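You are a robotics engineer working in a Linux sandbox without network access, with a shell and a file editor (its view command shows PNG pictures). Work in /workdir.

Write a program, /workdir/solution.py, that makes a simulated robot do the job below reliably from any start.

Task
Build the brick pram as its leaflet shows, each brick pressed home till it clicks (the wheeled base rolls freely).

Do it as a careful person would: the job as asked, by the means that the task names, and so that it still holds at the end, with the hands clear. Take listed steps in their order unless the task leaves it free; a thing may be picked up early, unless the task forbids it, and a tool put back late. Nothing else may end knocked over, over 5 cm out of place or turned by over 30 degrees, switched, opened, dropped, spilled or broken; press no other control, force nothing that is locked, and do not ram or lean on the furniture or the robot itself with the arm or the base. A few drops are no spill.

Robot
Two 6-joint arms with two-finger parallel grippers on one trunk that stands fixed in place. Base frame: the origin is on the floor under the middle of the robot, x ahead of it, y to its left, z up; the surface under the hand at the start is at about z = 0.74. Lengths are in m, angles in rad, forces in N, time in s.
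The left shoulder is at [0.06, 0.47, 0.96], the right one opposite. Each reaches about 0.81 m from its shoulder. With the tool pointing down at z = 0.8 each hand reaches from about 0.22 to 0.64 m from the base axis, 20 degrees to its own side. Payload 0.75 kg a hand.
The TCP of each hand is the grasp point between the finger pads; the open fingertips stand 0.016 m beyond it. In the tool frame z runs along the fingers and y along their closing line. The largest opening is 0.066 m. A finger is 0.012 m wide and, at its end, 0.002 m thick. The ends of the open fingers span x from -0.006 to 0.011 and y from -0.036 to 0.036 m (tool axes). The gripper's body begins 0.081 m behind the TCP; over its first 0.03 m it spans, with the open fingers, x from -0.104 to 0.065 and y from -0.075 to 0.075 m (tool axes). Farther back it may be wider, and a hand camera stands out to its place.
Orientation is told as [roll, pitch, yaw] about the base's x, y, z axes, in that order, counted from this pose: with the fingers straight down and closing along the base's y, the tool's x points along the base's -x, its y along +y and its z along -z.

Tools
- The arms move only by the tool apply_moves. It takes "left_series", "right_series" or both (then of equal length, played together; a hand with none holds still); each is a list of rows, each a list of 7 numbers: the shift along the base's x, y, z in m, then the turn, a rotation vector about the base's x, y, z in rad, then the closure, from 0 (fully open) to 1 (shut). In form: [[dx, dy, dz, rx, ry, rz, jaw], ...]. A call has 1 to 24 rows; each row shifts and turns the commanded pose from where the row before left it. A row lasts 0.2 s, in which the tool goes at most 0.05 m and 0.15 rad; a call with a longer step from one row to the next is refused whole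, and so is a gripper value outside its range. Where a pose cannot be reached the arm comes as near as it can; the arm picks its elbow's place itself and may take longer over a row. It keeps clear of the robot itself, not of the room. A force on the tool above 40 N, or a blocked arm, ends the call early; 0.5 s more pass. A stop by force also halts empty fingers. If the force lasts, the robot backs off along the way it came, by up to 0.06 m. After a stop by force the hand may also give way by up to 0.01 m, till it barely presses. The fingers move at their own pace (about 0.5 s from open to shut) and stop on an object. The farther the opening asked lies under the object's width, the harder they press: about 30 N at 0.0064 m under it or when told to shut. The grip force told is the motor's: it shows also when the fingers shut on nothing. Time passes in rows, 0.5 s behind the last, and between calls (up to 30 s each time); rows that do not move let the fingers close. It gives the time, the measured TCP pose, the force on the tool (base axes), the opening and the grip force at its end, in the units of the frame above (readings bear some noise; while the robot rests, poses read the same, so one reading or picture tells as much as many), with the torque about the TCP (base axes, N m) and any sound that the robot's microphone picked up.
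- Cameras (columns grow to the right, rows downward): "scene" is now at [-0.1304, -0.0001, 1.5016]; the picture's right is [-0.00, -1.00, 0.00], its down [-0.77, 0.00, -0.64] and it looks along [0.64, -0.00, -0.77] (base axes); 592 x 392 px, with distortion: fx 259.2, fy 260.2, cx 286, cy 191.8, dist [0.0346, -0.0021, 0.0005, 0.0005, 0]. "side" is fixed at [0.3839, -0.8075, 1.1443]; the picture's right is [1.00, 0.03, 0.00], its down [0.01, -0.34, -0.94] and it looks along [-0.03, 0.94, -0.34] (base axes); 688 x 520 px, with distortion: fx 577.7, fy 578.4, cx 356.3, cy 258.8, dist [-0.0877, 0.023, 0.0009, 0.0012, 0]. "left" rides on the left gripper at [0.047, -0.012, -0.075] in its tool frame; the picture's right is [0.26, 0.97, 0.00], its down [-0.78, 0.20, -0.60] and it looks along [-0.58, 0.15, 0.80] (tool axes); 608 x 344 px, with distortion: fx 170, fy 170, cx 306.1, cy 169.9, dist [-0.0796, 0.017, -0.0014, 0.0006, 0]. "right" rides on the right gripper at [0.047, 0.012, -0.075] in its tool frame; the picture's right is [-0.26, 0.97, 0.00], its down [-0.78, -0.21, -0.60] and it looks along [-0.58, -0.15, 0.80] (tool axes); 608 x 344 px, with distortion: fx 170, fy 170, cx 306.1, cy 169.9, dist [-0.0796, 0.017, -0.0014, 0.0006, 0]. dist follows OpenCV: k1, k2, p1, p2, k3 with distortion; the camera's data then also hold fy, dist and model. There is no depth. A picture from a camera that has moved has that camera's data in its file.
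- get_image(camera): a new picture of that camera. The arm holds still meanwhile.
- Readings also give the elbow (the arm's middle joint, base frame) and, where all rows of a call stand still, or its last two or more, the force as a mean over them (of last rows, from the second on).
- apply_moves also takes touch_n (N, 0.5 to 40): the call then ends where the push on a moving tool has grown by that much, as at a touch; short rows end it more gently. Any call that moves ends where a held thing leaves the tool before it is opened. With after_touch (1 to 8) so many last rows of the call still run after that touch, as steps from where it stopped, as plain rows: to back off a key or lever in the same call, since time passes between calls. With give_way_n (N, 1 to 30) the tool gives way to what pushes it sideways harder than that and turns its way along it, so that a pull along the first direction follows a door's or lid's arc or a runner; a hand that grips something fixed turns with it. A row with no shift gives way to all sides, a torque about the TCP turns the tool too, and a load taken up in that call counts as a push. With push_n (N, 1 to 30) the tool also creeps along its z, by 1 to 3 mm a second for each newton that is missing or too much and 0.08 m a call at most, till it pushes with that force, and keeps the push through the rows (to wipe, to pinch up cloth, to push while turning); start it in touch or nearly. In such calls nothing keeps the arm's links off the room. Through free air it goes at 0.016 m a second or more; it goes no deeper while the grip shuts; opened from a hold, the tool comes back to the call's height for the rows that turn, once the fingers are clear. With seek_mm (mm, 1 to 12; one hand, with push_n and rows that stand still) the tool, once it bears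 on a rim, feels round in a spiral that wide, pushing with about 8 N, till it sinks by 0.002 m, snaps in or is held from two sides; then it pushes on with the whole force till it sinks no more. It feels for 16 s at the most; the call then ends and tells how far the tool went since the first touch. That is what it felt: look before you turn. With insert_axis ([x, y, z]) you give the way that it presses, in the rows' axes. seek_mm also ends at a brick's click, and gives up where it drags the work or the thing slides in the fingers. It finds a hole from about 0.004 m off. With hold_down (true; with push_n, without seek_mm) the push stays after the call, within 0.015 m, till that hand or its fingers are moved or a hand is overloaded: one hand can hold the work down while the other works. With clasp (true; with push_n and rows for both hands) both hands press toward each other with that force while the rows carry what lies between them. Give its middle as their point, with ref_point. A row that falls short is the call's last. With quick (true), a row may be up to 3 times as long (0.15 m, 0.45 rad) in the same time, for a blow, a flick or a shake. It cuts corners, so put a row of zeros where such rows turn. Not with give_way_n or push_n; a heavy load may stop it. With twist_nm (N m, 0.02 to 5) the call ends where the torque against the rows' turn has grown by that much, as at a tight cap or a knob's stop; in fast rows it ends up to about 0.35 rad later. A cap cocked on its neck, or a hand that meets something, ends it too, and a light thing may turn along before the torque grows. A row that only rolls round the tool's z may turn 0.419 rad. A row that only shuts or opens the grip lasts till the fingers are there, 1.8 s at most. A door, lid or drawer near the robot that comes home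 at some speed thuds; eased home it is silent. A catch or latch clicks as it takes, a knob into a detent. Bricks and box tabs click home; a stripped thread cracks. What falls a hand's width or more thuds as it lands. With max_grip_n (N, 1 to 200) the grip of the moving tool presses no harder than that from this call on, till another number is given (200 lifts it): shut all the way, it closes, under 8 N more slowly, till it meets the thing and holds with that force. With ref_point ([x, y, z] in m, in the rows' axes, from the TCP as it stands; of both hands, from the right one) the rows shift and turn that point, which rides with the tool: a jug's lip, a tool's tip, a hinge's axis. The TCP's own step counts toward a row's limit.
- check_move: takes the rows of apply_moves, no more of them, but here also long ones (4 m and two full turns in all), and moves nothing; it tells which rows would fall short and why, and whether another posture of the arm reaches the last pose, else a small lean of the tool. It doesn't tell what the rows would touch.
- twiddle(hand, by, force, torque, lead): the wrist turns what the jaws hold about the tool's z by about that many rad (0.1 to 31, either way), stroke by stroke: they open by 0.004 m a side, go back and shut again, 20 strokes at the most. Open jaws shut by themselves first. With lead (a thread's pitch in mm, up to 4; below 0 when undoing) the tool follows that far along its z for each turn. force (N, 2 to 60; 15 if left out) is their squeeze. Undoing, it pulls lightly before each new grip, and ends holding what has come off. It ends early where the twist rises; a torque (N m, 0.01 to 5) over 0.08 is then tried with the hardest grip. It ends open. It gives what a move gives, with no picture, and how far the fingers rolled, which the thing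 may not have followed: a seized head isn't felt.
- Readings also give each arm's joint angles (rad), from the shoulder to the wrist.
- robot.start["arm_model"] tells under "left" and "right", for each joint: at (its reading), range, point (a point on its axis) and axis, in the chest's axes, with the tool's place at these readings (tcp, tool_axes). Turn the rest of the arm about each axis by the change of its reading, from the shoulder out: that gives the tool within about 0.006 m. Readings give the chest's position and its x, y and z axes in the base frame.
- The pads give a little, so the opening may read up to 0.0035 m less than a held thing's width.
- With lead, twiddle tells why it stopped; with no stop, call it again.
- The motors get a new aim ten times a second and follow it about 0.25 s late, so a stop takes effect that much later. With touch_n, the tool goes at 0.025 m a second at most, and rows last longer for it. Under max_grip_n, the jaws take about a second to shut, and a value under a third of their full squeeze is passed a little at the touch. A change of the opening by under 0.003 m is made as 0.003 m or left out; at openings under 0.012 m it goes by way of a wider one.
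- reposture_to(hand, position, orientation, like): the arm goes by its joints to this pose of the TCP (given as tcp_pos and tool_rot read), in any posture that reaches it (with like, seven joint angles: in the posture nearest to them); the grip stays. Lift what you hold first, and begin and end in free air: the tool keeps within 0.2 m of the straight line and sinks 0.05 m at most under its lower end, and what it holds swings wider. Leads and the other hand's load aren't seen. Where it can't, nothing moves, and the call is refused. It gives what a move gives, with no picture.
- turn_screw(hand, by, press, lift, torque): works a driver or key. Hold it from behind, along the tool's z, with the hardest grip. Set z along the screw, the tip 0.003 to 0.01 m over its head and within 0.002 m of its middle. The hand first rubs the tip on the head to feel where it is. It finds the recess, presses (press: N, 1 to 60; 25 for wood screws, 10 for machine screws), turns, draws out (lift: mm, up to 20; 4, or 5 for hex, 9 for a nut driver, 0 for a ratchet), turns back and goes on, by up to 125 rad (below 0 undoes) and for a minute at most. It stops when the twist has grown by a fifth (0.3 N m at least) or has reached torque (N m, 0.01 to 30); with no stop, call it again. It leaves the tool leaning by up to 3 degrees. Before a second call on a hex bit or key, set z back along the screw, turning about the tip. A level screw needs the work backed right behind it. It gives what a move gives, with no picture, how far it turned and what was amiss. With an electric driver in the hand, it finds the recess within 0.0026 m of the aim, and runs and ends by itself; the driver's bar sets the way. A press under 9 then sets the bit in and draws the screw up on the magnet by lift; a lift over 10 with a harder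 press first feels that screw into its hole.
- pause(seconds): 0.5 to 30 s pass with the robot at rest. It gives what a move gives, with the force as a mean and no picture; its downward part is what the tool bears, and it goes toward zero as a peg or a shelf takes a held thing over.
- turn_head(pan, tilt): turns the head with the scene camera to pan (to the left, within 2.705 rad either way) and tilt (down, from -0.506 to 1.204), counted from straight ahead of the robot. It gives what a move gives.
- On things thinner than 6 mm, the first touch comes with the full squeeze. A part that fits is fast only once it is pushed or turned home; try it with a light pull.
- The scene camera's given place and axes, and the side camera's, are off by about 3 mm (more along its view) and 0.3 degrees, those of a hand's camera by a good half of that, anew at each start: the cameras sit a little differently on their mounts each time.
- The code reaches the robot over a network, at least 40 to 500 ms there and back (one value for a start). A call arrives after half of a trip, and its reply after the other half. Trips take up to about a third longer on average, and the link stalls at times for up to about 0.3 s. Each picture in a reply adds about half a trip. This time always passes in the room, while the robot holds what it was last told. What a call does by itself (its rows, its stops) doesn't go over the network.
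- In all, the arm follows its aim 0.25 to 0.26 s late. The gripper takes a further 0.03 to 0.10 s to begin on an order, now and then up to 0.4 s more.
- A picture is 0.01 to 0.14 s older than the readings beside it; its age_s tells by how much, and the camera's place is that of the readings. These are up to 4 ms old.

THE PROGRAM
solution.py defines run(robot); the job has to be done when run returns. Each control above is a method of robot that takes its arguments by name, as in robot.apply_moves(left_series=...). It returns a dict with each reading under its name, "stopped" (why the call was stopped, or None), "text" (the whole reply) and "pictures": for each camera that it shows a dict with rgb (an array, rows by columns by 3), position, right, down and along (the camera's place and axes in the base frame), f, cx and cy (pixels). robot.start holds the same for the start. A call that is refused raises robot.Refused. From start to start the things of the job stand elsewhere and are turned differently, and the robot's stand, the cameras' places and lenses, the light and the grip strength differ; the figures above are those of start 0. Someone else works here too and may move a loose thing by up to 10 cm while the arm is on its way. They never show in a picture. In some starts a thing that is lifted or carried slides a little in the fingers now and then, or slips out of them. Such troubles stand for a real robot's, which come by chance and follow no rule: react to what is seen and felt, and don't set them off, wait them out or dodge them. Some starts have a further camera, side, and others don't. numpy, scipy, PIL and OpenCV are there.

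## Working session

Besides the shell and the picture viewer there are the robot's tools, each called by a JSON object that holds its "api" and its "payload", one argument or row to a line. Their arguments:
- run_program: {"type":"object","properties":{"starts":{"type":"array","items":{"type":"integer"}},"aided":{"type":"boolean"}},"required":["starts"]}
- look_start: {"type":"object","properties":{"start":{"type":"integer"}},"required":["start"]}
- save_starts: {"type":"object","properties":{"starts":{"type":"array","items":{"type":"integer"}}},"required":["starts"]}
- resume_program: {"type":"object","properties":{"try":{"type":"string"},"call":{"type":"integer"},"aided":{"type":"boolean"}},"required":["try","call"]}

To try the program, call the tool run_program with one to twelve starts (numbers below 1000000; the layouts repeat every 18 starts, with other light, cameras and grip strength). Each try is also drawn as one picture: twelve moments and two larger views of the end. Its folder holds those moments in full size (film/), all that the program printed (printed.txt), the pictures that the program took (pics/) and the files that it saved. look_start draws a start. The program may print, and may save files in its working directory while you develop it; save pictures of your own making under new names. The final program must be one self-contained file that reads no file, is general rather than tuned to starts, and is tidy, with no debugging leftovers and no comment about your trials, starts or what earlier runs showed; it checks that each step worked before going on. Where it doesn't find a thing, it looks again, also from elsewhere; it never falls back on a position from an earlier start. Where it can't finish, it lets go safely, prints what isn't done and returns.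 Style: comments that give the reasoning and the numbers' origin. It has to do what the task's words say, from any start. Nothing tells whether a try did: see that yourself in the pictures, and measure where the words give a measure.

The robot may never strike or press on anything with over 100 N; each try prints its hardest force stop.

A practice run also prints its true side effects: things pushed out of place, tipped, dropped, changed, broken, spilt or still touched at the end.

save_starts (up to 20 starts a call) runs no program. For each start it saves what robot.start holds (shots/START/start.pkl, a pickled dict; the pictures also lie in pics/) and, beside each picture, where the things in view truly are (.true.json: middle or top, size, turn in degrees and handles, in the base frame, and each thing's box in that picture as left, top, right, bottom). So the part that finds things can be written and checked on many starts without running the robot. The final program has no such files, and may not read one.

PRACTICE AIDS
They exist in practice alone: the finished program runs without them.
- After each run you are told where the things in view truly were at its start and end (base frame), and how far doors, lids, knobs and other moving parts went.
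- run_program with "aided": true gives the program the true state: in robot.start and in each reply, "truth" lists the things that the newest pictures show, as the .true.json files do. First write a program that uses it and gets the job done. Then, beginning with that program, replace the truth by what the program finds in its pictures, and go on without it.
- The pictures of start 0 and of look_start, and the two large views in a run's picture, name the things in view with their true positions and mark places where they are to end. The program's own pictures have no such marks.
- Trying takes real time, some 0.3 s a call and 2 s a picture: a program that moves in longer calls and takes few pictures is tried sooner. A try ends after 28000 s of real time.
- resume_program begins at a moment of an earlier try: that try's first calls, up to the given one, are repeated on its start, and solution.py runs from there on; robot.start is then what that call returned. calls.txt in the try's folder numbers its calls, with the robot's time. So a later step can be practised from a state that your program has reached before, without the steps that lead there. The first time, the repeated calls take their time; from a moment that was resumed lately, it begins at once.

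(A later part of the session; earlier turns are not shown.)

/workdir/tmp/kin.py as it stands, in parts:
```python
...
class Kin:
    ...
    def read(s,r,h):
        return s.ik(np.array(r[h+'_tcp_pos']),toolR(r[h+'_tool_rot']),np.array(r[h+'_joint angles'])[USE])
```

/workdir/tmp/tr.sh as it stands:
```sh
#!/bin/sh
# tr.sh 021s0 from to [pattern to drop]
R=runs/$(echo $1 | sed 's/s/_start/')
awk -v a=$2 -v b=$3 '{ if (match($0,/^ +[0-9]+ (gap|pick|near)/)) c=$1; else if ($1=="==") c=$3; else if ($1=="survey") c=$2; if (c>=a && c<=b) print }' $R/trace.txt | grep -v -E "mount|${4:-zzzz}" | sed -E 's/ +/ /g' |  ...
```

{"api": "run_program", "payload": {
  "starts": [43,45,49,40,36,47,39,51]
}}

```text
start 43: the program ran to its end; ended at 1681 s after 1400 calls; force stops 0; side effects: none; picture: runs/041_start43/film.png
truly, at the start (base frame, m): dark grey wheeled base middle [0.41, -0.08, 0.767], turned 0.0 degrees; blue two-by-four brick middle [0.44, -0.328, 0.761], turned -33.0 degrees; white two-by-four brick middle [0.327, 0.142, 0.761], turned 91.0 degrees; blue two-by-four brick middle [0.391, 0.112, 0.761], turned 93.0 degrees; white two-by-two brick middle [0.393, 0.26, 0.761], turned 94.0 degrees; pink two-by-two building plate middle [0.396, 0.193, 0.754], turned 86.0 degrees; blue one-by-four brick middle [0.28, -0.394, 0.761], turned -78.0 degrees; blue one-by-four brick middle [0.269, -0.252, 0.761], turned 91.0 degrees; red two-by-four brick middle [0.396, -0.248, 0.761], turned 91.0 degrees; red two-by-four brick middle [0.33, 0.241, 0.761], turned 91.0 degrees; red two-by-four sloped brick middle [0.328, -0.251, 0.761], turned 2.0 degrees; yellow round brick middle [0.273, 0.27, 0.761], turned -91.0 degrees; yellow round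 brick middle [0.266, -0.486, 0.748], turned 1.0 degrees; yellow one-by-four brick middle [0.269, 0.092, 0.761], turned 90.0 degrees; black one-by-four building plate middle [0.271, 0.194, 0.754], turned -92.0 degrees; toy wheel middle [0.377, -0.04, 0.763], turned to 0.0 degrees (shut 0.0, open 360.0)
truly, at the end (base frame, m): dark grey wheeled base middle [0.344, -0.006, 0.767], turned -7.0 degrees; blue two-by-four brick middle [0.313, -0.003, 0.793], turned -97.0 degrees; white two-by-four brick middle [0.344, -0.006, 0.793], turned -97.0 degrees; blue two-by-four brick middle [0.376, -0.01, 0.793], turned 83.0 degrees; white two-by-two brick middle [0.344, -0.006, 0.812], turned 83.0 degrees; pink two-by-two building plate middle [0.376, -0.01, 0.805], turned 83.0 degrees; blue one-by-four brick middle [0.363, 0.015, 0.812], turned 173.0 degrees; blue one-by-four brick middle [0.358, -0.032, 0.812], turned 173.0 degrees; red two-by-four brick middle [0.313, -0.003, 0.831], turned 83.0 degrees; red two-by-four brick middle [0.313, -0.003, 0.812], turned 83.0 degrees; red two-by-four sloped brick middle [0.313, -0.003, 0.851], turned 173.0 degrees; yellow round brick middle [0.387, 0.013, 0.831], turned -110.0 degrees; yellow round brick middle [0.381, -0.035, 0.831], turned 168.0 degrees; yellow one-by-four brick middle [0.384, -0.011, 0.85], turned 83.0 degrees; black one-by-four building plate middle [0.384, -0.011, 0.863], turned 83.0 degrees
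truly, parts that move: toy wheel turns from 0 (shut) to 360 (open) degrees: 0 at the start, -318 to 78.2 on the way, -232.4 at the end
825 Setback at the yellow round of step 8: it is not where it was.
834 Setback at the yellow round of step 8: from close by it is a yellow round that lies otherwise.
867 Setback at the yellow round of step 8: from close by it is a yellow round that lies otherwise.
945 Setback at the yellow round of step 8: from close by it is a yellow round that lies otherwise.
955 Setback at the yellow round of step 8: too little of it is in view.
992 Setback at the yellow round of step 8: from close by it is a yellow round that lies otherwise.
1316 Setback at the black 1x4 plate of step 10: it is not where it was.
1327 Setback at the black 1x4 plate of step 10: it is not where it was.
1400 The pram is built.
built 14 {'move': 956, 'pic': 444, 'calls': 1400} 3526s

start 45: the program ran to its end; ended at 1214 s after 1005 calls; force stops 0; side effects: none; picture: runs/041_start45/film.png
truly, at the start (base frame, m): dark grey wheeled base middle [0.56, 0.02, 0.767], turned 0.0 degrees; blue two-by-four brick middle [0.519, -0.333, 0.761], turned 81.0 degrees; white two-by-four brick middle [0.477, 0.242, 0.761], turned 91.0 degrees; blue two-by-four brick middle [0.541, 0.212, 0.761], turned 93.0 degrees; white two-by-two brick middle [0.543, 0.36, 0.761], turned 94.0 degrees; pink two-by-two building plate middle [0.546, 0.293, 0.754], turned 86.0 degrees; blue one-by-four brick middle [0.561, -0.222, 0.761], turned -54.0 degrees; blue one-by-four brick middle [0.419, -0.152, 0.761], turned 91.0 degrees; red two-by-four brick middle [0.546, -0.148, 0.761], turned 91.0 degrees; red two-by-four brick middle [0.48, 0.341, 0.761],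 turned 91.0 degrees; red two-by-four sloped brick middle [0.478, -0.151, 0.761], turned 2.0 degrees; yellow round brick middle [0.423, 0.37, 0.761], turned -91.0 degrees; yellow round brick middle [0.41, -0.281, 0.761], turned 142.0 degrees; yellow one-by-four brick middle [0.419, 0.192, 0.761], turned 90.0 degrees; black one-by-four building plate middle [0.421, 0.294, 0.754], turned -92.0 degrees; toy wheel middle [0.527, -0.02, 0.763], turned to 0.0 degrees (shut 0.0, open 360.0)
truly, at the end (base frame, m): dark grey wheeled base middle [0.443, -0.008, 0.767], turned 2.0 degrees; blue two-by-four brick middle [0.474, -0.008, 0.793], turned 92.0 degrees; white two-by-four brick middle [0.442, -0.008, 0.793], turned 92.0 degrees; blue two-by-four brick middle [0.411, -0.01, 0.793], turned 92.0 degrees; white two-by-two brick middle [0.443, -0.009, 0.812], turned 92.0 degrees; pink two-by-two building plate middle [0.474, -0.008, 0.806], turned 92.0 degrees; blue one-by-four brick middle [0.458, 0.016, 0.812], turned 2.0 degrees; blue one-by-four brick middle [0.459, -0.032, 0.812], turned -178.0 degrees; red two-by-four brick middle [0.411, -0.01, 0.812], turned 92.0 degrees; red two-by-four brick middle [0.411, -0.01, 0.831], turned 92.0 degrees; red two-by-four sloped brick middle [0.411, -0.01, 0.85], turned -178.0 degrees; yellow round brick middle [0.482, 0.017, 0.831], turned -97.0 degrees; yellow round brick middle [0.483, -0.031, 0.831], turned 139.0 degrees; yellow one-by-four brick middle [0.483, -0.007, 0.85], turned 92.0 degrees; black one-by-four building plate middle [0.483, -0.007, 0.863], turned -88.0 degrees
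truly, parts that move: toy wheel turns from 0 (shut) to 360 (open) degrees: 0 at the start, -258.6 to 11.8 on the way, -245.6 at the end
1005 The pram is built.
built 14 {'move': 687, 'pic': 318, 'calls': 1005} 2652s

start 49: the program ran to its end; ended at 2420 s after 1874 calls; force stops 3, the hardest at 53 N; side effects: none; picture: runs/041_start49/film.png
truly, at the start (base frame, m): dark grey wheeled base middle [0.46, -0.13, 0.767], turned 0.0 degrees; blue two-by-four brick middle [0.398, -0.481, 0.761], turned 78.0 degrees; white two-by-four brick middle [0.377, 0.092, 0.761], turned 91.0 degrees; blue two-by-four brick middle [0.441, 0.062, 0.761], turned 93.0 degrees; white two-by-two brick middle [0.443, 0.21, 0.761], turned 94.0 degrees; pink two-by-two building plate middle [0.446, 0.143, 0.754], turned 86.0 degrees; blue one-by-four brick middle [0.32, -0.398, 0.761], turned 87.0 degrees; blue one-by-four brick middle [0.319, -0.302, 0.761], turned 91.0 degrees; red two-by-four brick middle [0.446, -0.298, 0.761], turned 91.0 degrees; red two-by-four brick middle [0.38, 0.191, 0.761], turned 91.0 degrees; red two-by-four sloped brick middle [0.378, -0.301, 0.761], turned 2.0 degrees; yellow round brick middle [0.323, 0.22, 0.761], turned -91.0 degrees; yellow round brick middle [0.367, -0.574, 0.752], turned -89.0 degrees; yellow one-by-four brick middle [0.319, 0.042, 0.761], turned 90.0 degrees; black one-by-four building plate middle [0.321, 0.144, 0.754], turned -92.0 degrees; toy wheel middle [0.427, -0.09, 0.763], turned to 0.0 degrees (shut 0.0, open 360.0)
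truly, at the end (base frame, m): dark grey wheeled base middle [0.398, -0.001, 0.767], turned -3.0 degrees; blue two-by-four brick middle [0.43, -0.002, 0.793], turned 87.0 degrees; white two-by-four brick middle [0.398, -0.001, 0.793], turned 87.0 degrees; blue two-by-four brick middle [0.366, 0.001, 0.793], turned 87.0 degrees; white two-by-two brick middle [0.398, -0.001, 0.812], turned 87.0 degrees; pink two-by-two building plate middle [0.43, -0.002, 0.805], turned 87.0 degrees; blue one-by-four brick middle [0.415, 0.022, 0.812], turned -3.0 degrees; blue one-by-four brick middle [0.413, -0.025, 0.812], turned -3.0 degrees; red two-by-four brick middle [0.366, 0.001, 0.812], turned 87.0 degrees; red two-by-four brick middle [0.366, 0.001, 0.831], turned 87.0 degrees; red two-by-four sloped brick middle [0.366, 0.001, 0.85], turned 177.0 degrees; yellow round brick middle [0.439, 0.021, 0.831], turned -98.0 degrees; yellow round brick middle [0.437, -0.027, 0.831], turned -142.0 degrees; yellow one-by-four brick middle [0.438, -0.003, 0.85], turned 87.0 degrees; black one-by-four building plate middle [0.438, -0.003, 0.863], turned -93.0 degrees
truly, parts that move: toy wheel turns from 0 (shut) to 360 (open) degrees: 0 at the start, -97.1 to 120.7 on the way, 76.7 at the end
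27 Setback at the blue 2x4 of step 2: the right arm was stopped: stopped in row 1 (right hand): the held thing left the tool; the commanded pose is now the measured one.
398 Setback at the blue 1x4 of step 4: it is not where it was.
994 Setback at the yellow round of step 8: the brick does not go onto its studs.
1217 Setback at the yellow round of step 8: the brick does not go onto its studs.
1428 Setback at the yellow round of step 8: the brick does not go onto its studs.
1874 The pram is built.
built 14 {'move': 1289, 'pic': 585, 'calls': 1874} 4636s

start 40: the program ran to its end; ended at 1395 s after 1143 calls; force stops 0; side effects: none; picture: runs/041_start40/film.png
truly, at the start (base frame, m): dark grey wheeled base middle [0.46, -0.03, 0.767], turned 0.0 degrees; blue two-by-four brick middle [0.353, -0.444, 0.752], turned -163.0 degrees; white two-by-four brick middle [0.377, 0.192, 0.761], turned 91.0 degrees; blue two-by-four brick middle [0.441, 0.163, 0.761], turned 93.0 degrees; white two-by-two brick middle [0.443, 0.311, 0.761], turned 94.0 degrees; pink two-by-two building plate middle [0.446, 0.243, 0.754], turned 86.0 degrees; blue one-by-four brick middle [0.315, -0.355, 0.761], turned -155.0 degrees; blue one-by-four brick middle [0.319, -0.202, 0.761], turned 91.0 degrees; red two-by-four brick middle [0.446, -0.197, 0.761], turned 91.0 degrees; red two-by-four brick middle [0.379, 0.291, 0.761], turned 91.0 degrees; red two-by-four sloped brick middle [0.378, -0.201, 0.761], turned 2.0 degrees; yellow round brick middle [0.323, 0.32, 0.761], turned -91.0 degrees; yellow round brick middle [0.417, -0.26, 0.761], turned -176.0 degrees; yellow one-by-four brick middle [0.319, 0.143, 0.761], turned 90.0 degrees; black one-by-four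 building plate middle [0.321, 0.244, 0.754], turned -92.0 degrees; toy wheel middle [0.427, -0.07, 0.763], turned to 0.0 degrees (shut 0.0, open 360.0)
truly, at the end (base frame, m): dark grey wheeled base middle [0.36, 0.008, 0.767], turned 0.0 degrees; blue two-by-four brick middle [0.328, 0.008, 0.793], turned -90.0 degrees; white two-by-four brick middle [0.36, 0.008, 0.793], turned 90.0 degrees; blue two-by-four brick middle [0.392, 0.008, 0.793], turned 90.0 degrees; white two-by-two brick middle [0.36, 0.008, 0.812], turned 90.0 degrees; pink two-by-two building plate middle [0.392, 0.008, 0.806], turned 90.0 degrees; blue one-by-four brick middle [0.376, 0.032, 0.812], turned 180.0 degrees; blue one-by-four brick middle [0.376, -0.016, 0.812], turned 0.0 degrees; red two-by-four brick middle [0.328, 0.008, 0.831], turned 90.0 degrees; red two-by-four brick middle [0.328, 0.008, 0.812], turned 90.0 degrees; red two-by-four sloped brick middle [0.328, 0.008, 0.85], turned 180.0 degrees; yellow round brick middle [0.4, 0.032, 0.831], turned -96.0 degrees; yellow round brick middle [0.4, -0.016, 0.831], turned -173.0 degrees; yellow one-by-four brick middle [0.4, 0.008, 0.85], turned 90.0 degrees; black one-by-four building plate middle [0.417, 0.012, 0.757], turned -93.0 degrees
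truly, parts that move: toy wheel turns from 0 (shut) to 360 (open) degrees: 0 at the start, -323.9 to 163.3 on the way, -138.5 at the end
1143 The pram is built.
built 14 {'move': 772, 'pic': 371, 'calls': 1143} 3226s

start 36: the program ran to its end; ended at 1242 s after 1056 calls; force stops 0; side effects: none; picture: runs/041_start36/film.png
truly, at the start (base frame, m): dark grey wheeled base middle [0.416, 0.024, 0.767], turned 2.0 degrees; blue two-by-four brick middle [0.404, -0.299, 0.761], turned 98.0 degrees; white two-by-four brick middle [0.326, 0.243, 0.761], turned 93.0 degrees; blue two-by-four brick middle [0.391, 0.215, 0.761], turned 95.0 degrees; white two-by-two brick middle [0.389, 0.363, 0.761], turned 95.0 degrees; pink two-by-two building plate middle [0.394, 0.296, 0.754], turned 87.0 degrees; blue one-by-four brick middle [0.423, -0.217, 0.761], turned 138.0 degrees; blue one-by-four brick middle [0.279, -0.152, 0.761], turned 92.0 degrees; red two-by-four brick middle [0.406, -0.144, 0.761], turned 93.0 degrees; red two-by-four brick middle [0.326, 0.342, 0.761], turned 93.0 degrees; red two-by-four sloped brick middle [0.338, -0.15, 0.761], turned 3.0 degrees; yellow round brick middle [0.269, 0.369, 0.761], turned -90.0 degrees; yellow round brick middle [0.276, -0.221, 0.761], turned 115.0 degrees; yellow one-by-four brick middle [0.27, 0.192, 0.761], turned 92.0 degrees; black one-by-four building plate middle [0.269, 0.293, 0.754], turned -90.0 degrees; toy wheel middle [0.384, -0.017, 0.763], turned to 0.0 degrees (shut 0.0, open 360.0)
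truly, at the end (base frame, m): dark grey wheeled base middle [0.374, -0.002, 0.767], turned -3.0 degrees; blue two-by-four brick middle [0.342, 0.0, 0.793], turned -93.0 degrees; white two-by-four brick middle [0.374, -0.002, 0.793], turned -94.0 degrees; blue two-by-four brick middle [0.406, -0.004, 0.793], turned 86.0 degrees; white two-by-two brick middle [0.374, -0.002, 0.812], turned 86.0 degrees; pink two-by-two building plate middle [0.406, -0.004, 0.805], turned 86.0 degrees; blue one-by-four brick middle [0.388, -0.027, 0.812], turned 177.0 degrees; blue one-by-four brick middle [0.391, 0.021, 0.812], turned -3.0 degrees; red two-by-four brick middle [0.342, 0.0, 0.812], turned 87.0 degrees; red two-by-four brick middle [0.342, 0.0, 0.831], turned 87.0 degrees; red two-by-four sloped brick middle [0.342, 0.0, 0.85], turned 177.0 degrees; yellow round brick middle [0.415, 0.02, 0.831], turned -81.0 degrees; yellow round brick middle [0.412, -0.028, 0.831], turned 99.0 degrees; yellow one-by-four brick middle [0.414, -0.004, 0.85], turned -94.0 degrees; black one-by-four building plate middle [0.414, -0.004, 0.863], turned -94.0 degrees
truly, parts that move: toy wheel turns from 0 (shut) to 360 (open) degrees: 0 at the start, -463.9 to 97.4 on the way, -351.8 at the end
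1056 The pram is built.
built 14 {'move': 722, 'pic': 334, 'calls': 1056} 2761s

start 47: the program ran to its end; ended at 350 s after 213 calls; force stops 0; side effects: pram is still touched; pram is still touched; pram/wheel1 is still touched; pram/wheel2 is still touched; pram does not stay where it was left; pram does not stay where it was left; picture: runs/041_start47/film.png
truly, at the start (base frame, m): dark grey wheeled base middle [0.56, -0.03, 0.767], turned 0.0 degrees; blue two-by-four brick middle [0.537, -0.336, 0.761], turned 108.0 degrees; white two-by-four brick middle [0.477, 0.192, 0.761], turned 91.0 degrees; blue two-by-four brick middle [0.541, 0.162, 0.761], turned 93.0 degrees; white two-by-two brick middle [0.543, 0.31, 0.761], turned 94.0 degrees; pink two-by-two building plate middle [0.546, 0.243, 0.754], turned 86.0 degrees; blue one-by-four brick middle [0.42, -0.298, 0.761], turned 87.0 degrees; blue one-by-four brick middle [0.419, -0.202, 0.761], turned 91.0 degrees; red two-by-four brick middle [0.546, -0.198, 0.761], turned 91.0 degrees; red two-by-four brick middle [0.48, 0.291, 0.761], turned 91.0 degrees; red two-by-four sloped brick middle [0.478, -0.201, 0.761], turned 2.0 degrees; yellow round brick middle [0.423, 0.32, 0.761], turned -91.0 degrees; yellow round brick middle [0.52, -0.273, 0.761], turned 121.0 degrees; yellow one-by-four brick middle [0.419, 0.142, 0.761], turned 90.0 degrees; black one-by-four building plate middle [0.421, 0.244, 0.754], turned -92.0 degrees; toy wheel middle [0.527, 0.01, 0.763], turned to 0.0 degrees (shut 0.0, open 360.0)
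truly, at the end (base frame, m): dark grey wheeled base middle [0.336, -0.467, 1.02], turned 176.0 degrees; blue two-by-four brick middle [0.352, -0.468, 1.058], turned 86.0 degrees; white two-by-four brick middle [0.324, -0.466, 1.043], turned -94.0 degrees; blue two-by-four brick middle [0.296, -0.464, 1.028], turned -94.0 degrees; white two-by-two brick middle [0.543, 0.31, 0.761], turned 94.0 degrees; pink two-by-two building plate middle [0.546, 0.243, 0.754], turned 86.0 degrees; blue one-by-four brick middle [0.42, -0.299, 0.761], turned 88.0 degrees; blue one-by-four brick middle [0.419, -0.202, 0.761], turned 91.0 degrees; red two-by-four brick middle [0.546, -0.198, 0.761], turned 91.0 degrees; red two-by-four brick middle [0.48, 0.291, 0.761], turned 91.0 degrees; red two-by-four sloped brick middle [0.478, -0.201, 0.761], turned 2.0 degrees; yellow round brick middle [0.423, 0.319, 0.761], turned -91.0 degrees; yellow round brick middle [0.52, -0.273, 0.761], turned 121.0 degrees; yellow one-by-four brick middle [0.419, 0.142, 0.761], turned 90.0 degrees; black one-by-four building plate middle [0.421, 0.243, 0.754], turned -92.0 degrees; toy wheel middle [0.37, -0.429, 1.033], turned to -19.6 degrees (shut 0.0, open 360.0)
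truly, parts that move: toy wheel turns from 0 (shut) to 360 (open) degrees: 0 at the start, -37.6 to 18.4 on the way, -19.6 at the end
141 Setback at the blue 2x4 of step 2: from close by it is a blue 2x4 that lies otherwise.
202 Setback at the pink 2x2 plate of step 3: the pram is not in view.
203 Setback at the pink 2x2 plate of step 3: the pram is not in view.
204 Setback at the pink 2x2 plate of step 3: the pram is not in view.
205 Setback at the pink 2x2 plate of step 3: the pram is not in view.
206 Setback at the pink 2x2 plate of step 3: the pram is not in view.
207 Setback at the pink 2x2 plate of step 3: the pram is not in view.
208 Setback at the pink 2x2 plate of step 3: the pram is not in view.
209 Setback at the pink 2x2 plate of step 3: the pram is not in view.
210 Setback at the pink 2x2 plate of step 3: the pram is not in view.
211 Setback at the pink 2x2 plate of step 3: the pram is not in view.
212 Setback at the pink 2x2 plate of step 3: the pram is not in view.
213 Setback at the pink 2x2 plate of step 3: the pram is not in view.
213 Not fitted: pink 2x2 plate of step 3, white 2x2 of step 3, blue 1x4 of step 4, blue 1x4 of step 4, red 2x4 of step 5, red 2x4 of step 6, red slope of step 7, yellow round of step 8, yellow round of step 8, yellow 1x4 of step 9, black 1x4 plate of step 10
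built 3 {'move': 136, 'pic': 77, 'calls': 213} 849s

start 39: the program ran to its end; ended at 1410 s after 1025 calls; force stops 2, the hardest at 42 N; side effects: none; picture: runs/041_start39/film.png
truly, at the start (base frame, m): dark grey wheeled base middle [0.46, -0.03, 0.767], turned 0.0 degrees; blue two-by-four brick middle [0.395, -0.309, 0.761], turned -29.0 degrees; white two-by-four brick middle [0.377, 0.192, 0.761], turned 91.0 degrees; blue two-by-four brick middle [0.441, 0.163, 0.761], turned 93.0 degrees; white two-by-two brick middle [0.443, 0.311, 0.761], turned 94.0 degrees; pink two-by-two building plate middle [0.446, 0.243, 0.754], turned 86.0 degrees; blue one-by-four brick middle [0.32, -0.298, 0.761], turned 88.0 degrees; blue one-by-four brick middle [0.319, -0.202, 0.761], turned 91.0 degrees; red two-by-four brick middle [0.446, -0.197, 0.761], turned 91.0 degrees; red two-by-four brick middle [0.379, 0.291, 0.761], turned 91.0 degrees; red two-by-four sloped brick middle [0.378, -0.201, 0.761], turned 2.0 degrees; yellow round brick middle [0.323, 0.32, 0.761], turned -91.0 degrees; yellow round brick middle [0.484, -0.267, 0.761], turned 50.0 degrees; yellow one-by-four brick middle [0.319, 0.143, 0.761], turned 90.0 degrees; black one-by-four building plate middle [0.321, 0.244, 0.754], turned -92.0 degrees; toy wheel middle [0.427, 0.01, 0.763], turned to 0.0 degrees (shut 0.0, open 360.0)
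truly, at the end (base frame, m): dark grey wheeled base middle [0.393, -0.009, 0.767], turned 5.0 degrees; blue two-by-four brick middle [0.361, -0.012, 0.793], turned -84.0 degrees; white two-by-four brick middle [0.393, -0.009, 0.793], turned 95.0 degrees; blue two-by-four brick middle [0.425, -0.006, 0.793], turned 95.0 degrees; white two-by-two brick middle [0.393, -0.009, 0.812], turned 95.0 degrees; pink two-by-two building plate middle [0.425, -0.006, 0.806], turned 96.0 degrees; blue one-by-four brick middle [0.407, 0.017, 0.812], turned -175.0 degrees; blue one-by-four brick middle [0.411, -0.031, 0.812], turned -175.0 degrees; red two-by-four brick middle [0.361, -0.012, 0.812], turned 95.0 degrees; red two-by-four brick middle [0.361, -0.012, 0.831], turned 96.0 degrees; red two-by-four sloped brick middle [0.361, -0.012, 0.85], turned -174.0 degrees; yellow round brick middle [0.431, 0.019, 0.831], turned -77.0 degrees; yellow round brick middle [0.435, -0.029, 0.831], turned 82.0 degrees; yellow one-by-four brick middle [0.433, -0.005, 0.85], turned 96.0 degrees; black one-by-four building plate middle [0.433, -0.005, 0.863], turned -84.0 degrees
truly, parts that move: toy wheel turns from 0 (shut) to 360 (open) degrees: 0 at the start, -181.7 to 90.9 on the way, -106.7 at the end
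1025 The pram is built.
built 14 {'move': 696, 'pic': 329, 'calls': 1025} 3077s

start 51: the program ran to its end; ended at 1135 s after 903 calls; force stops 0; side effects: none; picture: runs/041_start51/film.png
truly, at the start (base frame, m): dark grey wheeled base middle [0.453, 0.053, 0.767], turned 0.0 degrees; blue two-by-four brick middle [0.412, -0.259, 0.761], turned 132.0 degrees; white two-by-four brick middle [0.369, 0.275, 0.761], turned 91.0 degrees; blue two-by-four brick middle [0.433, 0.245, 0.761], turned 93.0 degrees; white two-by-two brick middle [0.435, 0.393, 0.761], turned 94.0 degrees; pink two-by-two building plate middle [0.438, 0.326, 0.754], turned 86.0 degrees; blue one-by-four brick middle [0.31, -0.179, 0.761], turned -13.0 degrees; blue one-by-four brick middle [0.312, -0.12, 0.761], turned 91.0 degrees; red two-by-four brick middle [0.44, -0.115, 0.761], turned 92.0 degrees; red two-by-four brick middle [0.371, 0.373, 0.761], turned 91.0 degrees; red two-by-four sloped brick middle [0.371, -0.119, 0.761], turned 2.0 degrees; yellow round brick middle [0.315, 0.402, 0.761], turned -91.0 degrees; yellow round brick middle [0.308, -0.319, 0.761], turned -52.0 degrees; yellow one-by-four brick middle [0.311, 0.225, 0.761], turned 91.0 degrees; black one-by-four building plate middle [0.313, 0.326, 0.754], turned -92.0 degrees; toy wheel middle [0.42, 0.013, 0.763], turned to 0.0 degrees (shut 0.0, open 360.0)
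truly, at the end (base frame, m): dark grey wheeled base middle [0.358, -0.009, 0.767], turned 2.0 degrees; blue two-by-four brick middle [0.326, -0.01, 0.793], turned 92.0 degrees; white two-by-four brick middle [0.358, -0.009, 0.793], turned 92.0 degrees; blue two-by-four brick middle [0.39, -0.008, 0.793], turned 92.0 degrees; white two-by-two brick middle [0.358, -0.009, 0.812], turned 92.0 degrees; pink two-by-two building plate middle [0.39, -0.008, 0.806], turned 92.0 degrees; blue one-by-four brick middle [0.373, 0.016, 0.812], turned 2.0 degrees; blue one-by-four brick middle [0.375, -0.032, 0.812], turned -178.0 degrees; red two-by-four brick middle [0.326, -0.01, 0.812], turned 92.0 degrees; red two-by-four brick middle [0.326, -0.01, 0.831], turned 92.0 degrees; red two-by-four sloped brick middle [0.326, -0.01, 0.85], turned -178.0 degrees; yellow round brick middle [0.397, 0.017, 0.831], turned -97.0 degrees; yellow round brick middle [0.399, -0.031, 0.831], turned -57.0 degrees; yellow one-by-four brick middle [0.398, -0.007, 0.85], turned 92.0 degrees; black one-by-four building plate middle [0.398, -0.007, 0.863], turned -88.0 degrees
truly, parts that move: toy wheel turns from 0 (shut) to 360 (open) degrees: 0 at the start, -165.5 to 74 on the way, -126 at the end
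903 The pram is built.
built 14 {'move': 597, 'pic': 306, 'calls': 903} 2674s
```

```bash
cd /workdir && cp -r src src_041 && cat tmp/t.sh && grep -E '^(==|>>)' runs/041_start40/trace.txt | tail -12 && sh tmp/t.sh 041s47 165 205 | cut -c1-170
```

```text
#!/bin/sh
# compact trace: t.sh 024s0 from to [drop]
sh tmp/tr.sh $1 $2 $3 "${4:-step}" | sed -E 's/held.*tip/tip/; s/ sup.*//; s/drift//'
== call 750 real 2196s: left wheeled base -> [40.  24.  38.4] tilt 12 camside [ 0. -1.] stretch 537
>> Fitted the yellow round of step 8.
== call 775 real 2255s: left yellow 1x4 -> [40.   0.  57.6] tilt 20 camside [ 0.  -0.9] stretch 512
== call 864 real 2481s: left wheeled base -> [40.   0.  57.6] tilt 12 camside [-0. -1.] stretch 524
>> Fitted the yellow 1x4 of step 9.
== call 887 real 2551s: left wheeled base -> None tilt 20 camside [0.9 0. ] stretch 522
== call 913 real 2603s: left black 1x4 plate -> [40.   0.  76.8] tilt 20 camside [ 0.  -0.9] stretch 527
== call 973 real 2778s: left wheeled base -> [40.   0.  76.8] tilt 12 camside [ 0. -1.] stretch 519
== call 980 real 2793s: left black 1x4 plate -> [40.   0.  76.8] tilt 20 camside [ 0.  -0.9] stretch 519
== call 1117 real 3154s: left wheeled base -> [40.   0.  76.8] tilt 12 camside [-0. -1.] stretch 519
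>> Fitted the black 1x4 plate of step 10.
>> The pram is built.
 166 gap -4.26 -0.41 28.19 -0.05 0.01 0.15 load 0.2 tip -0.0 0.0
 168 gap -1.69 -3.10 4.95 -0.43 0.55 -0.54 load -0.7 tip 0.0 -0.0
 170 gap -2.23 1.41 10.18 0.48 0.41 0.23 load -1.1 tip -0.0 0.0
 174 gap -1.07 3.74 7.12 -0.50 0.42 0.93 load -1.4 tip -0.0 -0.0
 line_up -> True
 sink 2.2 swing -6.2
 urge 1 2.0
 urge 1 2.0
 urge 1 2.0
 urge 1 3.3
 180 gap 0.22 1.06 3.54 -0.06 0.49 0.20 load 3.7 tip 0.1 0.1
 urge 0 -6.7
 182 gap 0.34 0.89 3.43 -0.15 0.26 0.21 load 4.7 tip 0.1 0.2
 urge 0 -5.1
 184 gap 0.40 0.13 2.73 -0.01 0.39 -0.14 load 5.6 tip 0.0 0.1
 slide -> True
 push 12.0 read 18.1  0.2 0.2 -0.7
 186 gap 0.46 0.14 2.07 -0.02 0.11 -0.07 load 18.4 tip 0.0 0.1
 push 17.6 read 20.4  -0.1 0.2 -1.2
 188 gap 0.36 0.23 1.69 0.22 0.51 -0.13 load 20.0 tip -0.0 0.1
 push 23.2 read 22.0  -1.5 0.1 -3.6
 190 gap 0.22 0.11 -0.40 0.25 0.80 -0.11 load 22.9 tip 0.1 0.1
 push 28.799999999999997 read 32.7  -0.7 0.0 -5.2
 192 gap 0.38 0.02 -0.76 -0.09 -0.16 -0.05 load 34.3 tip -0.0 0.2
 !! 193 apply_moves ['heard: click']
 push 34.4 read 24.6  -9.1 0.3 -18.1
 194 gap 0.16 0.14 -0.43 0.16 0.11 0.02 load 25.4 tip 0.1 0.1
 press -> True
```

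```bash
cd /workdir && sed -n '190,205p' runs/041_start47/calls.txt | cut -c1-260; grep -E '^(==|>>)' runs/041_start47/trace.txt | head -12; sh tmp/t.sh 041s47 140 166 | cut -c1-150; ls runs/041_start47/pics | tail -20 | tr '\n' ' '
```

```text
190 315.8 s get_image
191 318.8 s apply_moves
192 319.2 s get_image
193 322.3 s apply_moves
194 322.7 s get_image
195 326.4 s apply_moves
196 328.2 s apply_moves
197 329.8 s apply_moves
198 332.0 s apply_moves
199 337.8 s apply_moves
200 339.2 s apply_moves
201 340.4 s reposture_to
202 340.8 s get_image
203 341.6 s get_image
204 342.4 s get_image
205 343.2 s get_image
== call 6 real 11s: right wheeled base -> None tilt 42 camside [0.7 0. ] stretch 532
== call 39 real 105s: left blue 2x4 -> [32.  0.  0.] tilt 35 camside [-0.  -0.8] stretch 556
>> Fitted the blue 2x4 of step 2.
== call 85 real 322s: left white 2x4 -> [0. 0. 0.] tilt 35 camside [ 0.8 -0.1] stretch 539
>> Fitted the white 2x4 of step 2.
== call 136 real 525s: right blue 2x4 -> [-32.   0.   0.] tilt 35 camside [ 0.8 -0.1] stretch 555
>> Setback at the blue 2x4 of step 2: from close by it is a blue 2x4 that lies otherwise.
== call 145 real 549s: right blue 2x4 -> [-32.   0.   0.] tilt 20 camside [ 0.9 -0.1] stretch 574
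>> Fitted the blue 2x4 of step 2.
>> Setback at the pink 2x2 plate of step 3: the pram is not in view.
>> Setback at the pink 2x2 plate of step 3: the pram is not in view.
>> Setback at the pink 2x2 plate of step 3: the pram is not in view.
 survey 145 11 / 12 [453.41 0.33]
== call 145 real 549s: right blue 2x4 -> [-32. 0. 0.] tilt 20 camside [ 0.9 -0.1] stretch 574
 146 near entry 12.6 level False lean [1.98 1.35 0. ] bias [-3.85 -4.36 -3.17]
 149 pick -1.15 -0.33 21.28 -0.17 -0.30 -0.46 lean 2.0 1.3
 152 pick -1.24 -0.06 16.41 0.13 -0.09 -0.26 lean 2.0 1.3
 sink 7.3 swing 0.0
 154 pick 2.78 0.13 8.31 0.03 -0.83 -0.28 lean 2.0 1.3
 156 pick 0.87 -1.27 -1.92 -0.04 -0.58 0.04 lean 2.0 1.3
 158 pick -0.11 0.70 0.86 -0.16 -0.33 -0.08 lean 2.0 1.3
 164 gap -2.44 -8.12 37.92 -1.15 0.32 -5.72 load -2.1 tip 0.0 0.0
 166 gap -4.26 -0.41 28.19 -0.05 0.01 0.15 load 0.2 tip -0.0 0.0
239_scene.json 239_scene.png 240_scene.json 240_scene.png 241_scene.json 241_scene.png 242_scene.json 242_scene.png 243_scene.json 243_scene.png 244_scene.json 244_scene.png 245_scene.json 245_scene.png 246_scene.json 246_scene.png 247_scene.json 247_scene.png 248_scene.json 248_scene.png 
```

View /workdir/runs/041_start47/film.png

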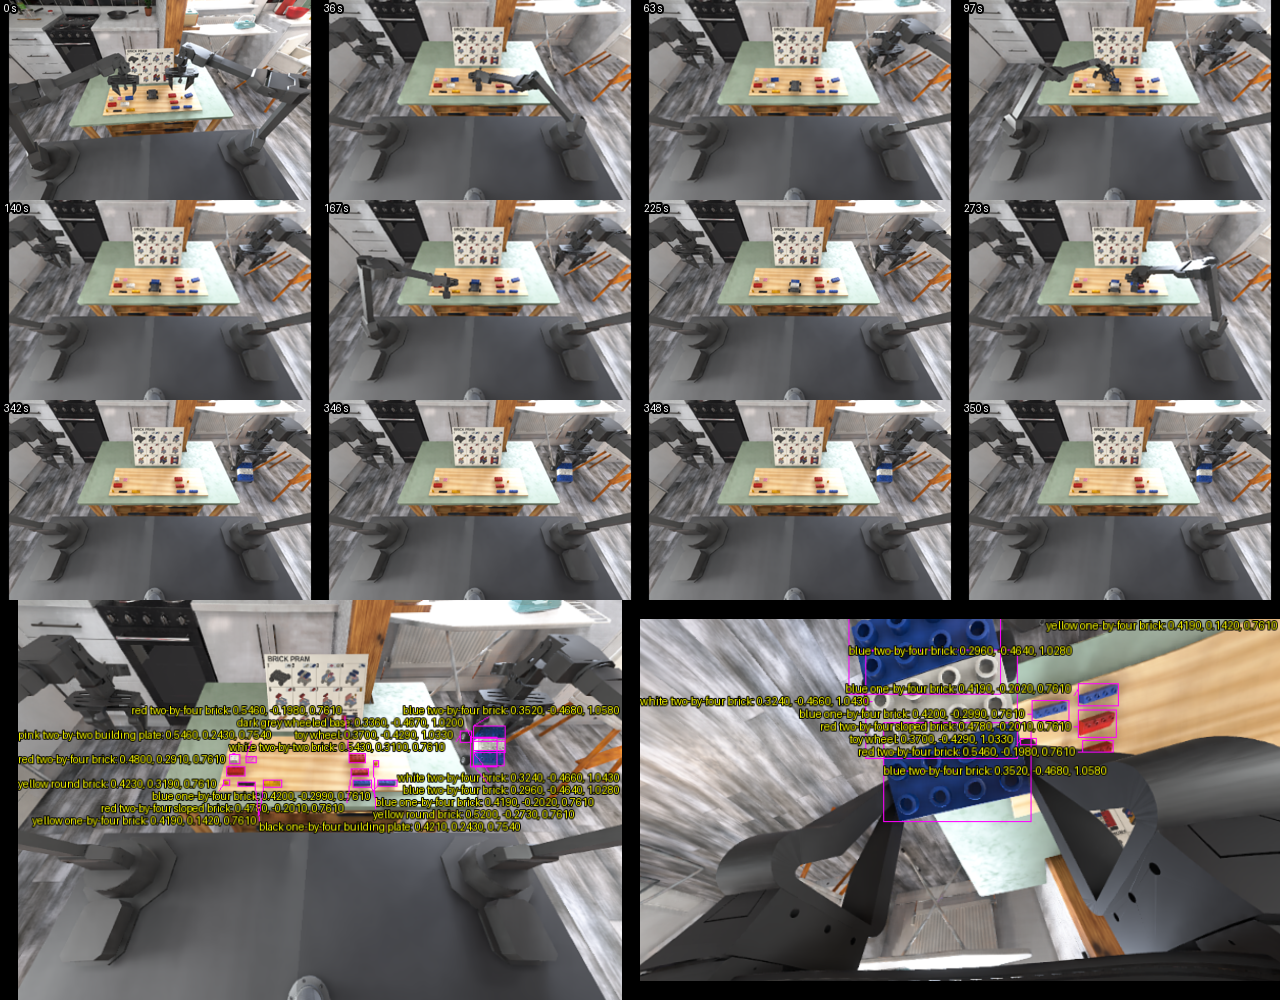

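```bash
cd /workdir && cat > tmp/slip.py <<'E'
import re,glob,sys
for f in sorted(glob.glob('runs/%s_start*/trace.txt'%sys.argv[1])):
    head=None; rows=[]; L=open(f).read().split('\n'); out=[]
    for i,l in enumerate(L):
        if l.startswith('=='):
            if rows and '2x4' in head or rows and 'slope' in head: out.append((head,rows))
            head=l; rows=[]; last=None
        m=re.match(r'\s+(\d+) gap\s+(\S+)\s+(\S+)\s+(\S+).*held\s+(\S+)\s+(\S+)\s+(\S+)',l)
        if m:
            p=re.match(r'\s+push (\S+) read (\S+) drift \S+ \S+ (\S+)',L[i-1])
            if p and last: rows.append('%2.0f/%2.0f:%4.1f,%4.1f,%4.1f%s'%(float(p[1]),float(p[2]),float(p[3]),float(m[4]),float(m[7])-last,'*' if 'click' in L[i-2] else ' '))
            else: last=float(m[7])
    for h,r in out:
        if sys.argv[2] in h: print(f[14:16],re.sub(r'.*s: (\w).*? (\w+) \w+ -> \[\s*(\S+)\s+\S+\s+(\S+?)\s*\] tilt (\S+).*',r'\1 \2 \3 \4 t\5',h),' '.join(r))
E
python3 tmp/slip.py 041 '-32' | cut -c1-190
```

```text
36 r blue -32. 0. t12 12/17:-0.1, 2.3, 0.1  18/21:-0.5, 2.2, 0.2  23/23:-2.7,-0.1,-0.0  29/32:-3.4,-0.4, 0.2  34/38:-3.7,-0.4, 0.4*
36 r red -32. 19.2 t20 12/15:-0.6, 2.3, 0.1  18/19:-1.2, 1.7, 0.0  23/25:-3.4,-0.3, 0.0  29/32:-3.5,-0.4, 0.0  34/35:-3.9,-0.8,-0.0*
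36 l red -32. 38.4 t20 12/17:-0.8, 2.3, 0.0  18/22:-3.4, 0.0, 0.1  23/27:-4.0,-0.4, 0.3*
36 r red -32. 57.6 t20 12/13:-0.6, 2.3, 0.0  18/19:-0.9, 2.2, 0.2  23/26:-3.6,-0.5, 0.3  29/29:-3.9,-0.6, 0.4*
39 r blue -32. 0. t12 12/15:-1.5, 2.5, 0.0  18/21:-1.9, 2.0, 0.0  23/22:-3.3, 0.2,-0.2  29/30:-4.0,-0.3,-0.1  34/34:-4.3,-0.6, 0.1 
39 r red -32. 19.2 t20 12/20:-0.2, 3.1,-0.0  18/24:-0.5, 3.1,-0.0  23/28:-0.5, 3.1,-0.0  29/30:-0.5, 3.1, 0.1  12/13:-0.0, 2.9,-0.0  18/18:-0.1, 2.7,-0.0  23/21:-1.9, 0.9,-0.0  29/29:-3.8,-0
39 l red -32. 38.4 t20 12/14:-1.2, 1.7, 0.1  18/19:-1.7, 0.8, 0.1  23/23:-3.7,-0.9, 0.3  29/28:-4.2,-1.2, 0.4*
39 r red -32. 57.6 t20 12/15:-0.3, 1.9, 0.0  18/19:-0.6, 1.4,-0.0  23/20:-3.1,-0.8, 0.1  29/35:-3.6,-1.1, 0.1*
40 r blue -32. 0. t12 12/12:-0.9, 2.6, 0.2  18/18:-1.2, 2.3, 0.2  23/23:-1.6, 1.9, 0.1  29/24:-3.5,-0.4,-0.0  34/36:-3.9,-0.4, 0.3 
40 l red -32. 19.2 t20 12/14:-0.7, 1.7, 0.0  18/19:-2.9,-0.3, 0.1  23/26:-2.9,-0.4, 0.0  29/31:-3.0,-0.4, 0.1  34/38:-3.5,-0.6, 0.0 
40 r red -32. 38.4 t20 12/16:-1.2,-0.1,-0.0  18/22:-2.6,-1.6, 0.0  23/25:-2.9,-1.9, 0.1  29/30:-3.4,-2.0, 0.6  34/35:-4.7,-2.3, 1.3*
40 r red -32. 57.6 t20 12/16:-0.5, 1.9, 0.0  18/19:-0.3, 1.7, 0.0  23/27:-3.0,-0.9, 0.0  29/29:-3.7,-1.5, 0.1*
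43 r blue -32. 0. t12 12/17:-0.0, 3.9, 0.0  18/20:-0.1, 3.9, 0.0  23/24:-0.2, 3.8, 0.1  29/34:-0.7, 3.4, 0.3  12/14:-0.5, 2.4,-0.0  18/19:-0.7, 2.1,-0.0  23/25:-2.7,-0.2,-0.2  29/30:-3.2,-0.
43 l red -32. 19.2 t20 12/14:-0.3, 2.1, 0.1  18/18:-0.8, 1.5, 0.1  23/25:-2.9,-0.6,-0.1  29/26:-3.3,-0.6, 0.2  34/35:-4.0,-1.1, 0.3*
43 r red -32. 38.4 t20 12/13:-0.8, 3.2,-0.0  18/17:-1.1, 2.8,-0.0  23/23:-3.7, 0.3, 0.0  29/30:-3.9, 0.2, 0.1*
43 r red -32. 57.6 t20 12/14:-0.6, 2.5,-0.1  18/21:-1.0, 2.1,-0.0  23/25:-3.6,-0.2, 0.1*
45 l blue -32. 0. t28 12/16:-0.7, 2.0, 0.1  18/20:-0.9, 1.8, 0.1  23/23:-2.9, 0.3, 0.3  29/28:-4.2,-0.5, 0.8*
45 r red -32. 19.2 t28 12/16:-1.1, 2.4,-0.1  18/21:-1.5, 2.0,-0.0  23/24:-3.4, 0.1, 0.0  29/31:-4.2,-0.7, 0.2  34/39:-4.9,-0.7, 0.8 
45 l red -32. 38.4 t20 12/16:-1.1, 3.8, 0.1  18/19:-3.6, 1.3, 0.2  23/26:-4.5, 0.8, 0.6*
45 r red -32. 57.6 t20 12/14:-0.7, 2.3, 0.1  18/19:-3.4,-0.6, 0.1*
49 l blue -32. 0. t35 12/13:-0.9, 1.9, 0.1  18/20:-1.2, 1.5, 0.1  23/24:-2.9,-0.2, 0.2  29/27:-3.7,-0.6, 0.3  34/32:-4.3,-1.1, 0.6  40/40:-4.8,-1.0, 0.7*
49 r red -32. 19.2 t20 12/16:-1.3, 1.8,-0.1  18/22:-1.6, 1.5,-0.1  23/22:-3.0, 0.2, 0.0  29/28:-4.2,-0.9, 0.1  34/33:-5.0,-1.1, 0.8 
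49 l red -32. 38.4 t28 12/16:-0.8, 0.6, 0.0  18/24:-3.3,-1.0,-0.0  23/26:-3.3,-1.2, 0.1  29/34:-3.6,-1.6, 0.2 
49 r red -32. 57.6 t20 12/15:-0.7, 1.6,-0.1  18/20:-2.7,-0.1, 0.0  23/20:-3.2,-0.8,-0.1  29/29:-3.6,-0.9, 0.0  34/34:-4.4,-1.3, 0.4*
51 r blue -32. 0. t12 12/16:-0.8, 2.6,-0.0  18/20:-1.0, 2.3,-0.1  23/25:-3.3,-0.1,-0.2  29/33:-3.6,-0.2, 0.0  34/35:-4.1,-0.4, 0.5*
51 r red -32. 19.2 t20 12/17:-1.1, 1.2,-0.1  18/21:-1.3, 0.9,-0.1  23/23:-2.2, 0.0,-0.1  29/31:-3.8,-1.5,-0.1  34/35:-3.9,-1.6,-0.1 
51 l red -32. 38.4 t20 12/18:-0.8, 0.8, 0.1  18/18:-2.6,-0.3, 0.1  23/23:-3.4,-1.4, 0.2  29/32:-4.4,-1.9, 0.7*
51 r red -32. 57.6 t20 12/15:-1.6, 1.1, 0.0  18/20:-1.8, 1.0, 0.1  23/30:-4.8,-2.0, 0.1*
```

```bash
cd /workdir && grep -E '^ +(18[4-9]|19[0-4]) gap' runs/041_start47/trace.txt | cut -c60-130; sh tmp/t.sh 041s40 930 1143 'step|urge|sink' | cut -c1-110
```

```text
  5.6  held  -0.05  -0.20  -1.36  -0.53  -1.15   0.14  tip 0.0 0.1  sup
 18.4  held  -0.08  -0.19  -1.40  -0.56  -1.06   0.14  tip 0.0 0.1  sup
 20.0  held   0.10  -0.30  -1.31  -0.76  -1.56   0.09  tip -0.0 0.1  su
 22.9  held   0.14  -0.34  -0.93  -0.95  -1.69   0.11  tip 0.1 0.1  sup
 34.3  held  -0.01  -0.13   0.16  -0.45  -1.07   0.10  tip -0.0 0.2  su
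 25.4  held  -0.97  -0.16  13.15  -1.43   0.14   0.10  tip 0.1 0.1  sup
 931 gap -1.06 1.06 8.32 0.23 0.39 0.01 load 0.5 tip -0.0 -0.0
 934 gap 0.09 1.40 8.14 0.25 0.21 0.16 load -0.9 tip 0.0 0.0
 line_up -> True
 939 gap 1.38 1.12 5.22 0.24 0.30 0.11 load 2.8 tip -0.0 -0.1
 touch -> False
 942 gap 1.72 1.78 8.14 0.05 0.04 -0.10 load -2.2 tip -0.1 -0.1
 lift -> True
 944 gap 0.48 1.74 8.72 0.16 0.76 0.04 load 0.6 tip -0.0 -0.0
 line_up -> True
 948 gap -0.37 2.02 5.59 0.08 0.85 -0.00 load 3.7 tip -0.0 -0.0
 950 gap -0.39 1.73 5.51 0.17 0.83 -0.05 load 5.1 tip 0.0 0.2
 952 gap 1.36 -0.32 4.62 0.13 -0.18 -0.19 load 4.3 tip 0.1 0.9
 slide -> True
 push 3.3 read 1.7  -1.2 1.6 -6.2
 954 gap 9.20 -0.17 0.10 0.08 -4.75 -3.71 load 1.2 tip 0.5 5.4
 press -> False
 !! 956 apply_moves ['heard: pop']
 957 gap 4.45 -0.05 4.04 0.27 0.91 -1.35 load -1.9 tip 0.0 -0.2
 961 gap 3.93 -0.03 4.48 0.08 3.16 -1.31 load -2.5 tip -0.0 -2.8
 962 gap 4.00 0.04 4.19 0.04 3.56 -1.35 load -2.5 tip 0.1 -3.2
 lift -> False
 967 gap 3.76 0.16 3.59 -0.12 1.05 -1.10 load 4.4 tip 0.1 -0.3
 survey 973 0 / 1 [364.73 2.53]
== call 973 real 2778s: left wheeled base -> [40. 0. 76.8] tilt 12 camside [ 0. -1.] stretch 519
 975 near entry 0.0 level True lean [0.89 1.96 0.02] bias [3.09 1.64 0.14]
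 976 find_brick 3.80 0.26 2.16 0.09 1.68 -1.35
 survey 980 1 / 1 [364.73 2.53]
== call 980 real 2793s: left black 1x4 plate -> [40. 0. 76.8] tilt 20 camside [ 0. -0.9] stretch 519
 981 near entry 4.6 level False lean [1.23 1.97 0.02] bias [ 4.27 2.9 -0.91]
 984 pick 1.82 0.79 15.04 -0.50 -0.56 0.35 lean 1.2 2.0
 987 pick -1.36 -0.13 -2.68 0.17 -0.06 -0.04 lean 1.2 2.0
 989 pick -0.26 0.88 0.64 -0.92 -2.12 -0.55 lean 1.2 2.0
 992 gap 3.50 -0.02 3.97 -0.82 2.26 -1.08 load -1.5 tip 0.4 -1.9
 994 gap 3.52 0.09 3.66 -0.87 3.94 -1.06 load -3.3 tip 0.7 -3.3
 996 gap 0.10 -0.56 11.93 -1.21 0.26 -0.89 load -0.3 tip 0.6 -0.1
 lift -> True
 1000 gap 0.59 0.84 23.02 0.77 0.11 -0.03 load -0.7 tip 0.6 -0.1
 1002 gap -0.17 0.42 16.42 0.11 -0.19 -0.04 load 1.3 tip 0.0 0.0
 1004 gap -0.03 0.88 9.51 0.46 0.38 -0.33 load 1.1 tip -0.0 -0.0
 line_up -> True
 1010 gap -2.79 0.99 4.68 0.70 0.49 -0.38 load 4.9 tip -0.0 0.1
 touch -> False
 1013 gap -3.54 1.40 7.08 0.73 0.59 -0.59 load -2.3 tip -0.0 0.1
 lift -> True
 1018 gap 0.50 2.65 7.70 0.42 0.42 0.16 load 0.6 tip 0.0 0.0
 line_up -> True
 1023 gap -0.50 3.97 4.27 0.45 0.25 0.33 load 5.5 tip 0.1 0.3
 1025 gap -0.50 1.67 4.29 0.60 0.83 -0.05 load 3.7 tip -0.0 0.1
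 !! 1026 apply_moves ['heard: pop']
 1027 gap -0.09 0.21 4.24 1.03 -1.43 -0.32 load 4.5 tip -0.2 1.9
 1029 gap 0.08 -0.82 3.99 0.64 -1.43 -0.43 load 4.5 tip -0.1 2.0
 slide -> False
 !! 1030 apply_moves ['heard: click']
 1031 gap -13.49 -0.58 8.11 0.24 0.61 0.09 load 0.2 tip 0.0 0.1
 lift -> True
 1036 gap 0.45 1.89 6.13 -0.03 -0.51 0.30 load 0.1 tip -0.0 -0.0
 line_up -> True
 !! 1039 apply_moves ['heard: pop']
 1040 gap 0.29 1.90 4.09 0.04 -0.21 0.08 load 4.3 tip 0.1 0.1
 !! 1041 apply_moves ['heard: click, click']
 1042 gap -0.08 1.81 3.78 0.12 -1.50 0.15 load 3.9 tip -0.1 1.3
 1044 gap -0.12 -0.29 3.79 0.18 -2.36 0.03 load 4.2 tip -0.0 2.1
 1046 gap 0.97 -0.51 2.71 0.42 -3.68 0.15 load 5.2 tip -0.1 3.7
 slide -> False
 1050 gap -0.31 -1.41 8.82 -0.30 -1.06 0.54 load -1.1 tip 0.5 0.9
 lift -> True
 1053 gap -0.86 3.00 4.25 -0.58 0.20 0.33 load 3.5 tip 0.0 -0.0
 1058 gap -1.00 3.01 4.07 -0.16 0.08 0.62 load 2.9 tip 0.0 0.0
 1063 gap 0.60 3.47 5.80 -0.00 -0.61 0.35 load 0.4 tip -0.0 -0.0
 1068 gap 0.31 1.01 6.88 -0.32 -0.32 -0.02 load 0.6 tip 0.0 -0.0
 line_up -> True
 1072 gap -0.92 2.06 3.50 -0.08 0.03 -0.02 load 4.5 tip -0.1 0.1
 1074 gap -0.90 1.43 3.57 -0.25 -0.39 -0.09 load 4.4 tip -0.1 0.5
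 1076 gap 0.40 -0.83 3.50 0.42 -3.70 -0.35 load 2.9 tip -0.4 3.9
 slide -> False
 1079 gap -2.24 -0.57 5.07 0.41 -0.36 -0.46 load 0.2 tip -0.2 0.5
 1081 gap -1.62 -0.58 7.78 -0.06 -0.08 0.06 load -0.8 tip -0.0 0.1
 lift -> True
 1085 gap 0.28 1.11 7.91 -0.19 0.04 0.15 load 0.7 tip -0.0 0.0
 line_up -> True
 1091 gap -0.82 2.04 3.57 0.03 0.38 0.07 load 5.3 tip 0.0 0.1
 1093 gap -0.04 1.71 3.89 0.07 -0.57 0.36 load 4.3 tip -0.1 1.2
 1095 gap 0.41 0.03 2.37 0.01 -0.79 0.09 load 2.2 tip -0.1 1.6
 slide -> True
 push 3.3 read 4.8  -1.4 -0.1 -1.2
 1097 gap 1.23 -0.12 2.35 -0.07 -3.54 -0.07 load 4.9 tip -0.2 4.8
 press -> False
 1102 gap -0.16 0.00 2.38 -0.51 3.75 0.20 load -2.0 tip 0.2 -2.8
 1104 gap -0.13 -0.17 2.81 -0.70 4.97 0.11 load -3.1 tip 0.1 -4.1
 1106 gap -0.33 -0.06 2.94 -0.70 6.92 0.22 load -2.2 tip 0.1 -6.0
 lift -> False
 1110 gap 4.19 2.30 3.58 -0.19 1.85 0.77 load 3.6 tip 0.0 -0.3
 survey 1117 0 / 1 [362.56 4.35]
== call 1117 real 3154s: left wheeled base -> [40. 0. 76.8] tilt 12 camside [-0. -1.] stretch 519
 1119 near entry 0.0 level True lean [0.72 1.89 0.02] bias [ 2.96 2.33 -0.22]
 1120 find_brick -0.52 -0.26 -5.31 -0.62 0.61 -0.04
 1123 pick -1.56 0.64 5.97 0.22 0.16 0.15 lean 1.2 2.5
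 1125 pick 0.37 0.78 6.09 -0.07 -0.52 0.60 lean 1.2 2.5
 push 4 read 9.5  -0.0 -0.1 -0.2
 push 6.5 read 10.4  0.6 0.0 -0.2
 push 8.5 read 16.5  0.5 0.1 -0.3
 push 14 read 18.1  -1.4 0.2 -0.7
 push 20 read 26.3  -1.7 0.3 -0.8
 push 27 read 30.4  -4.2 0.2 -1.3
 1141 find_brick -0.37 -0.06 -6.20 0.04 1.00 0.14
>> The pram is built.
```

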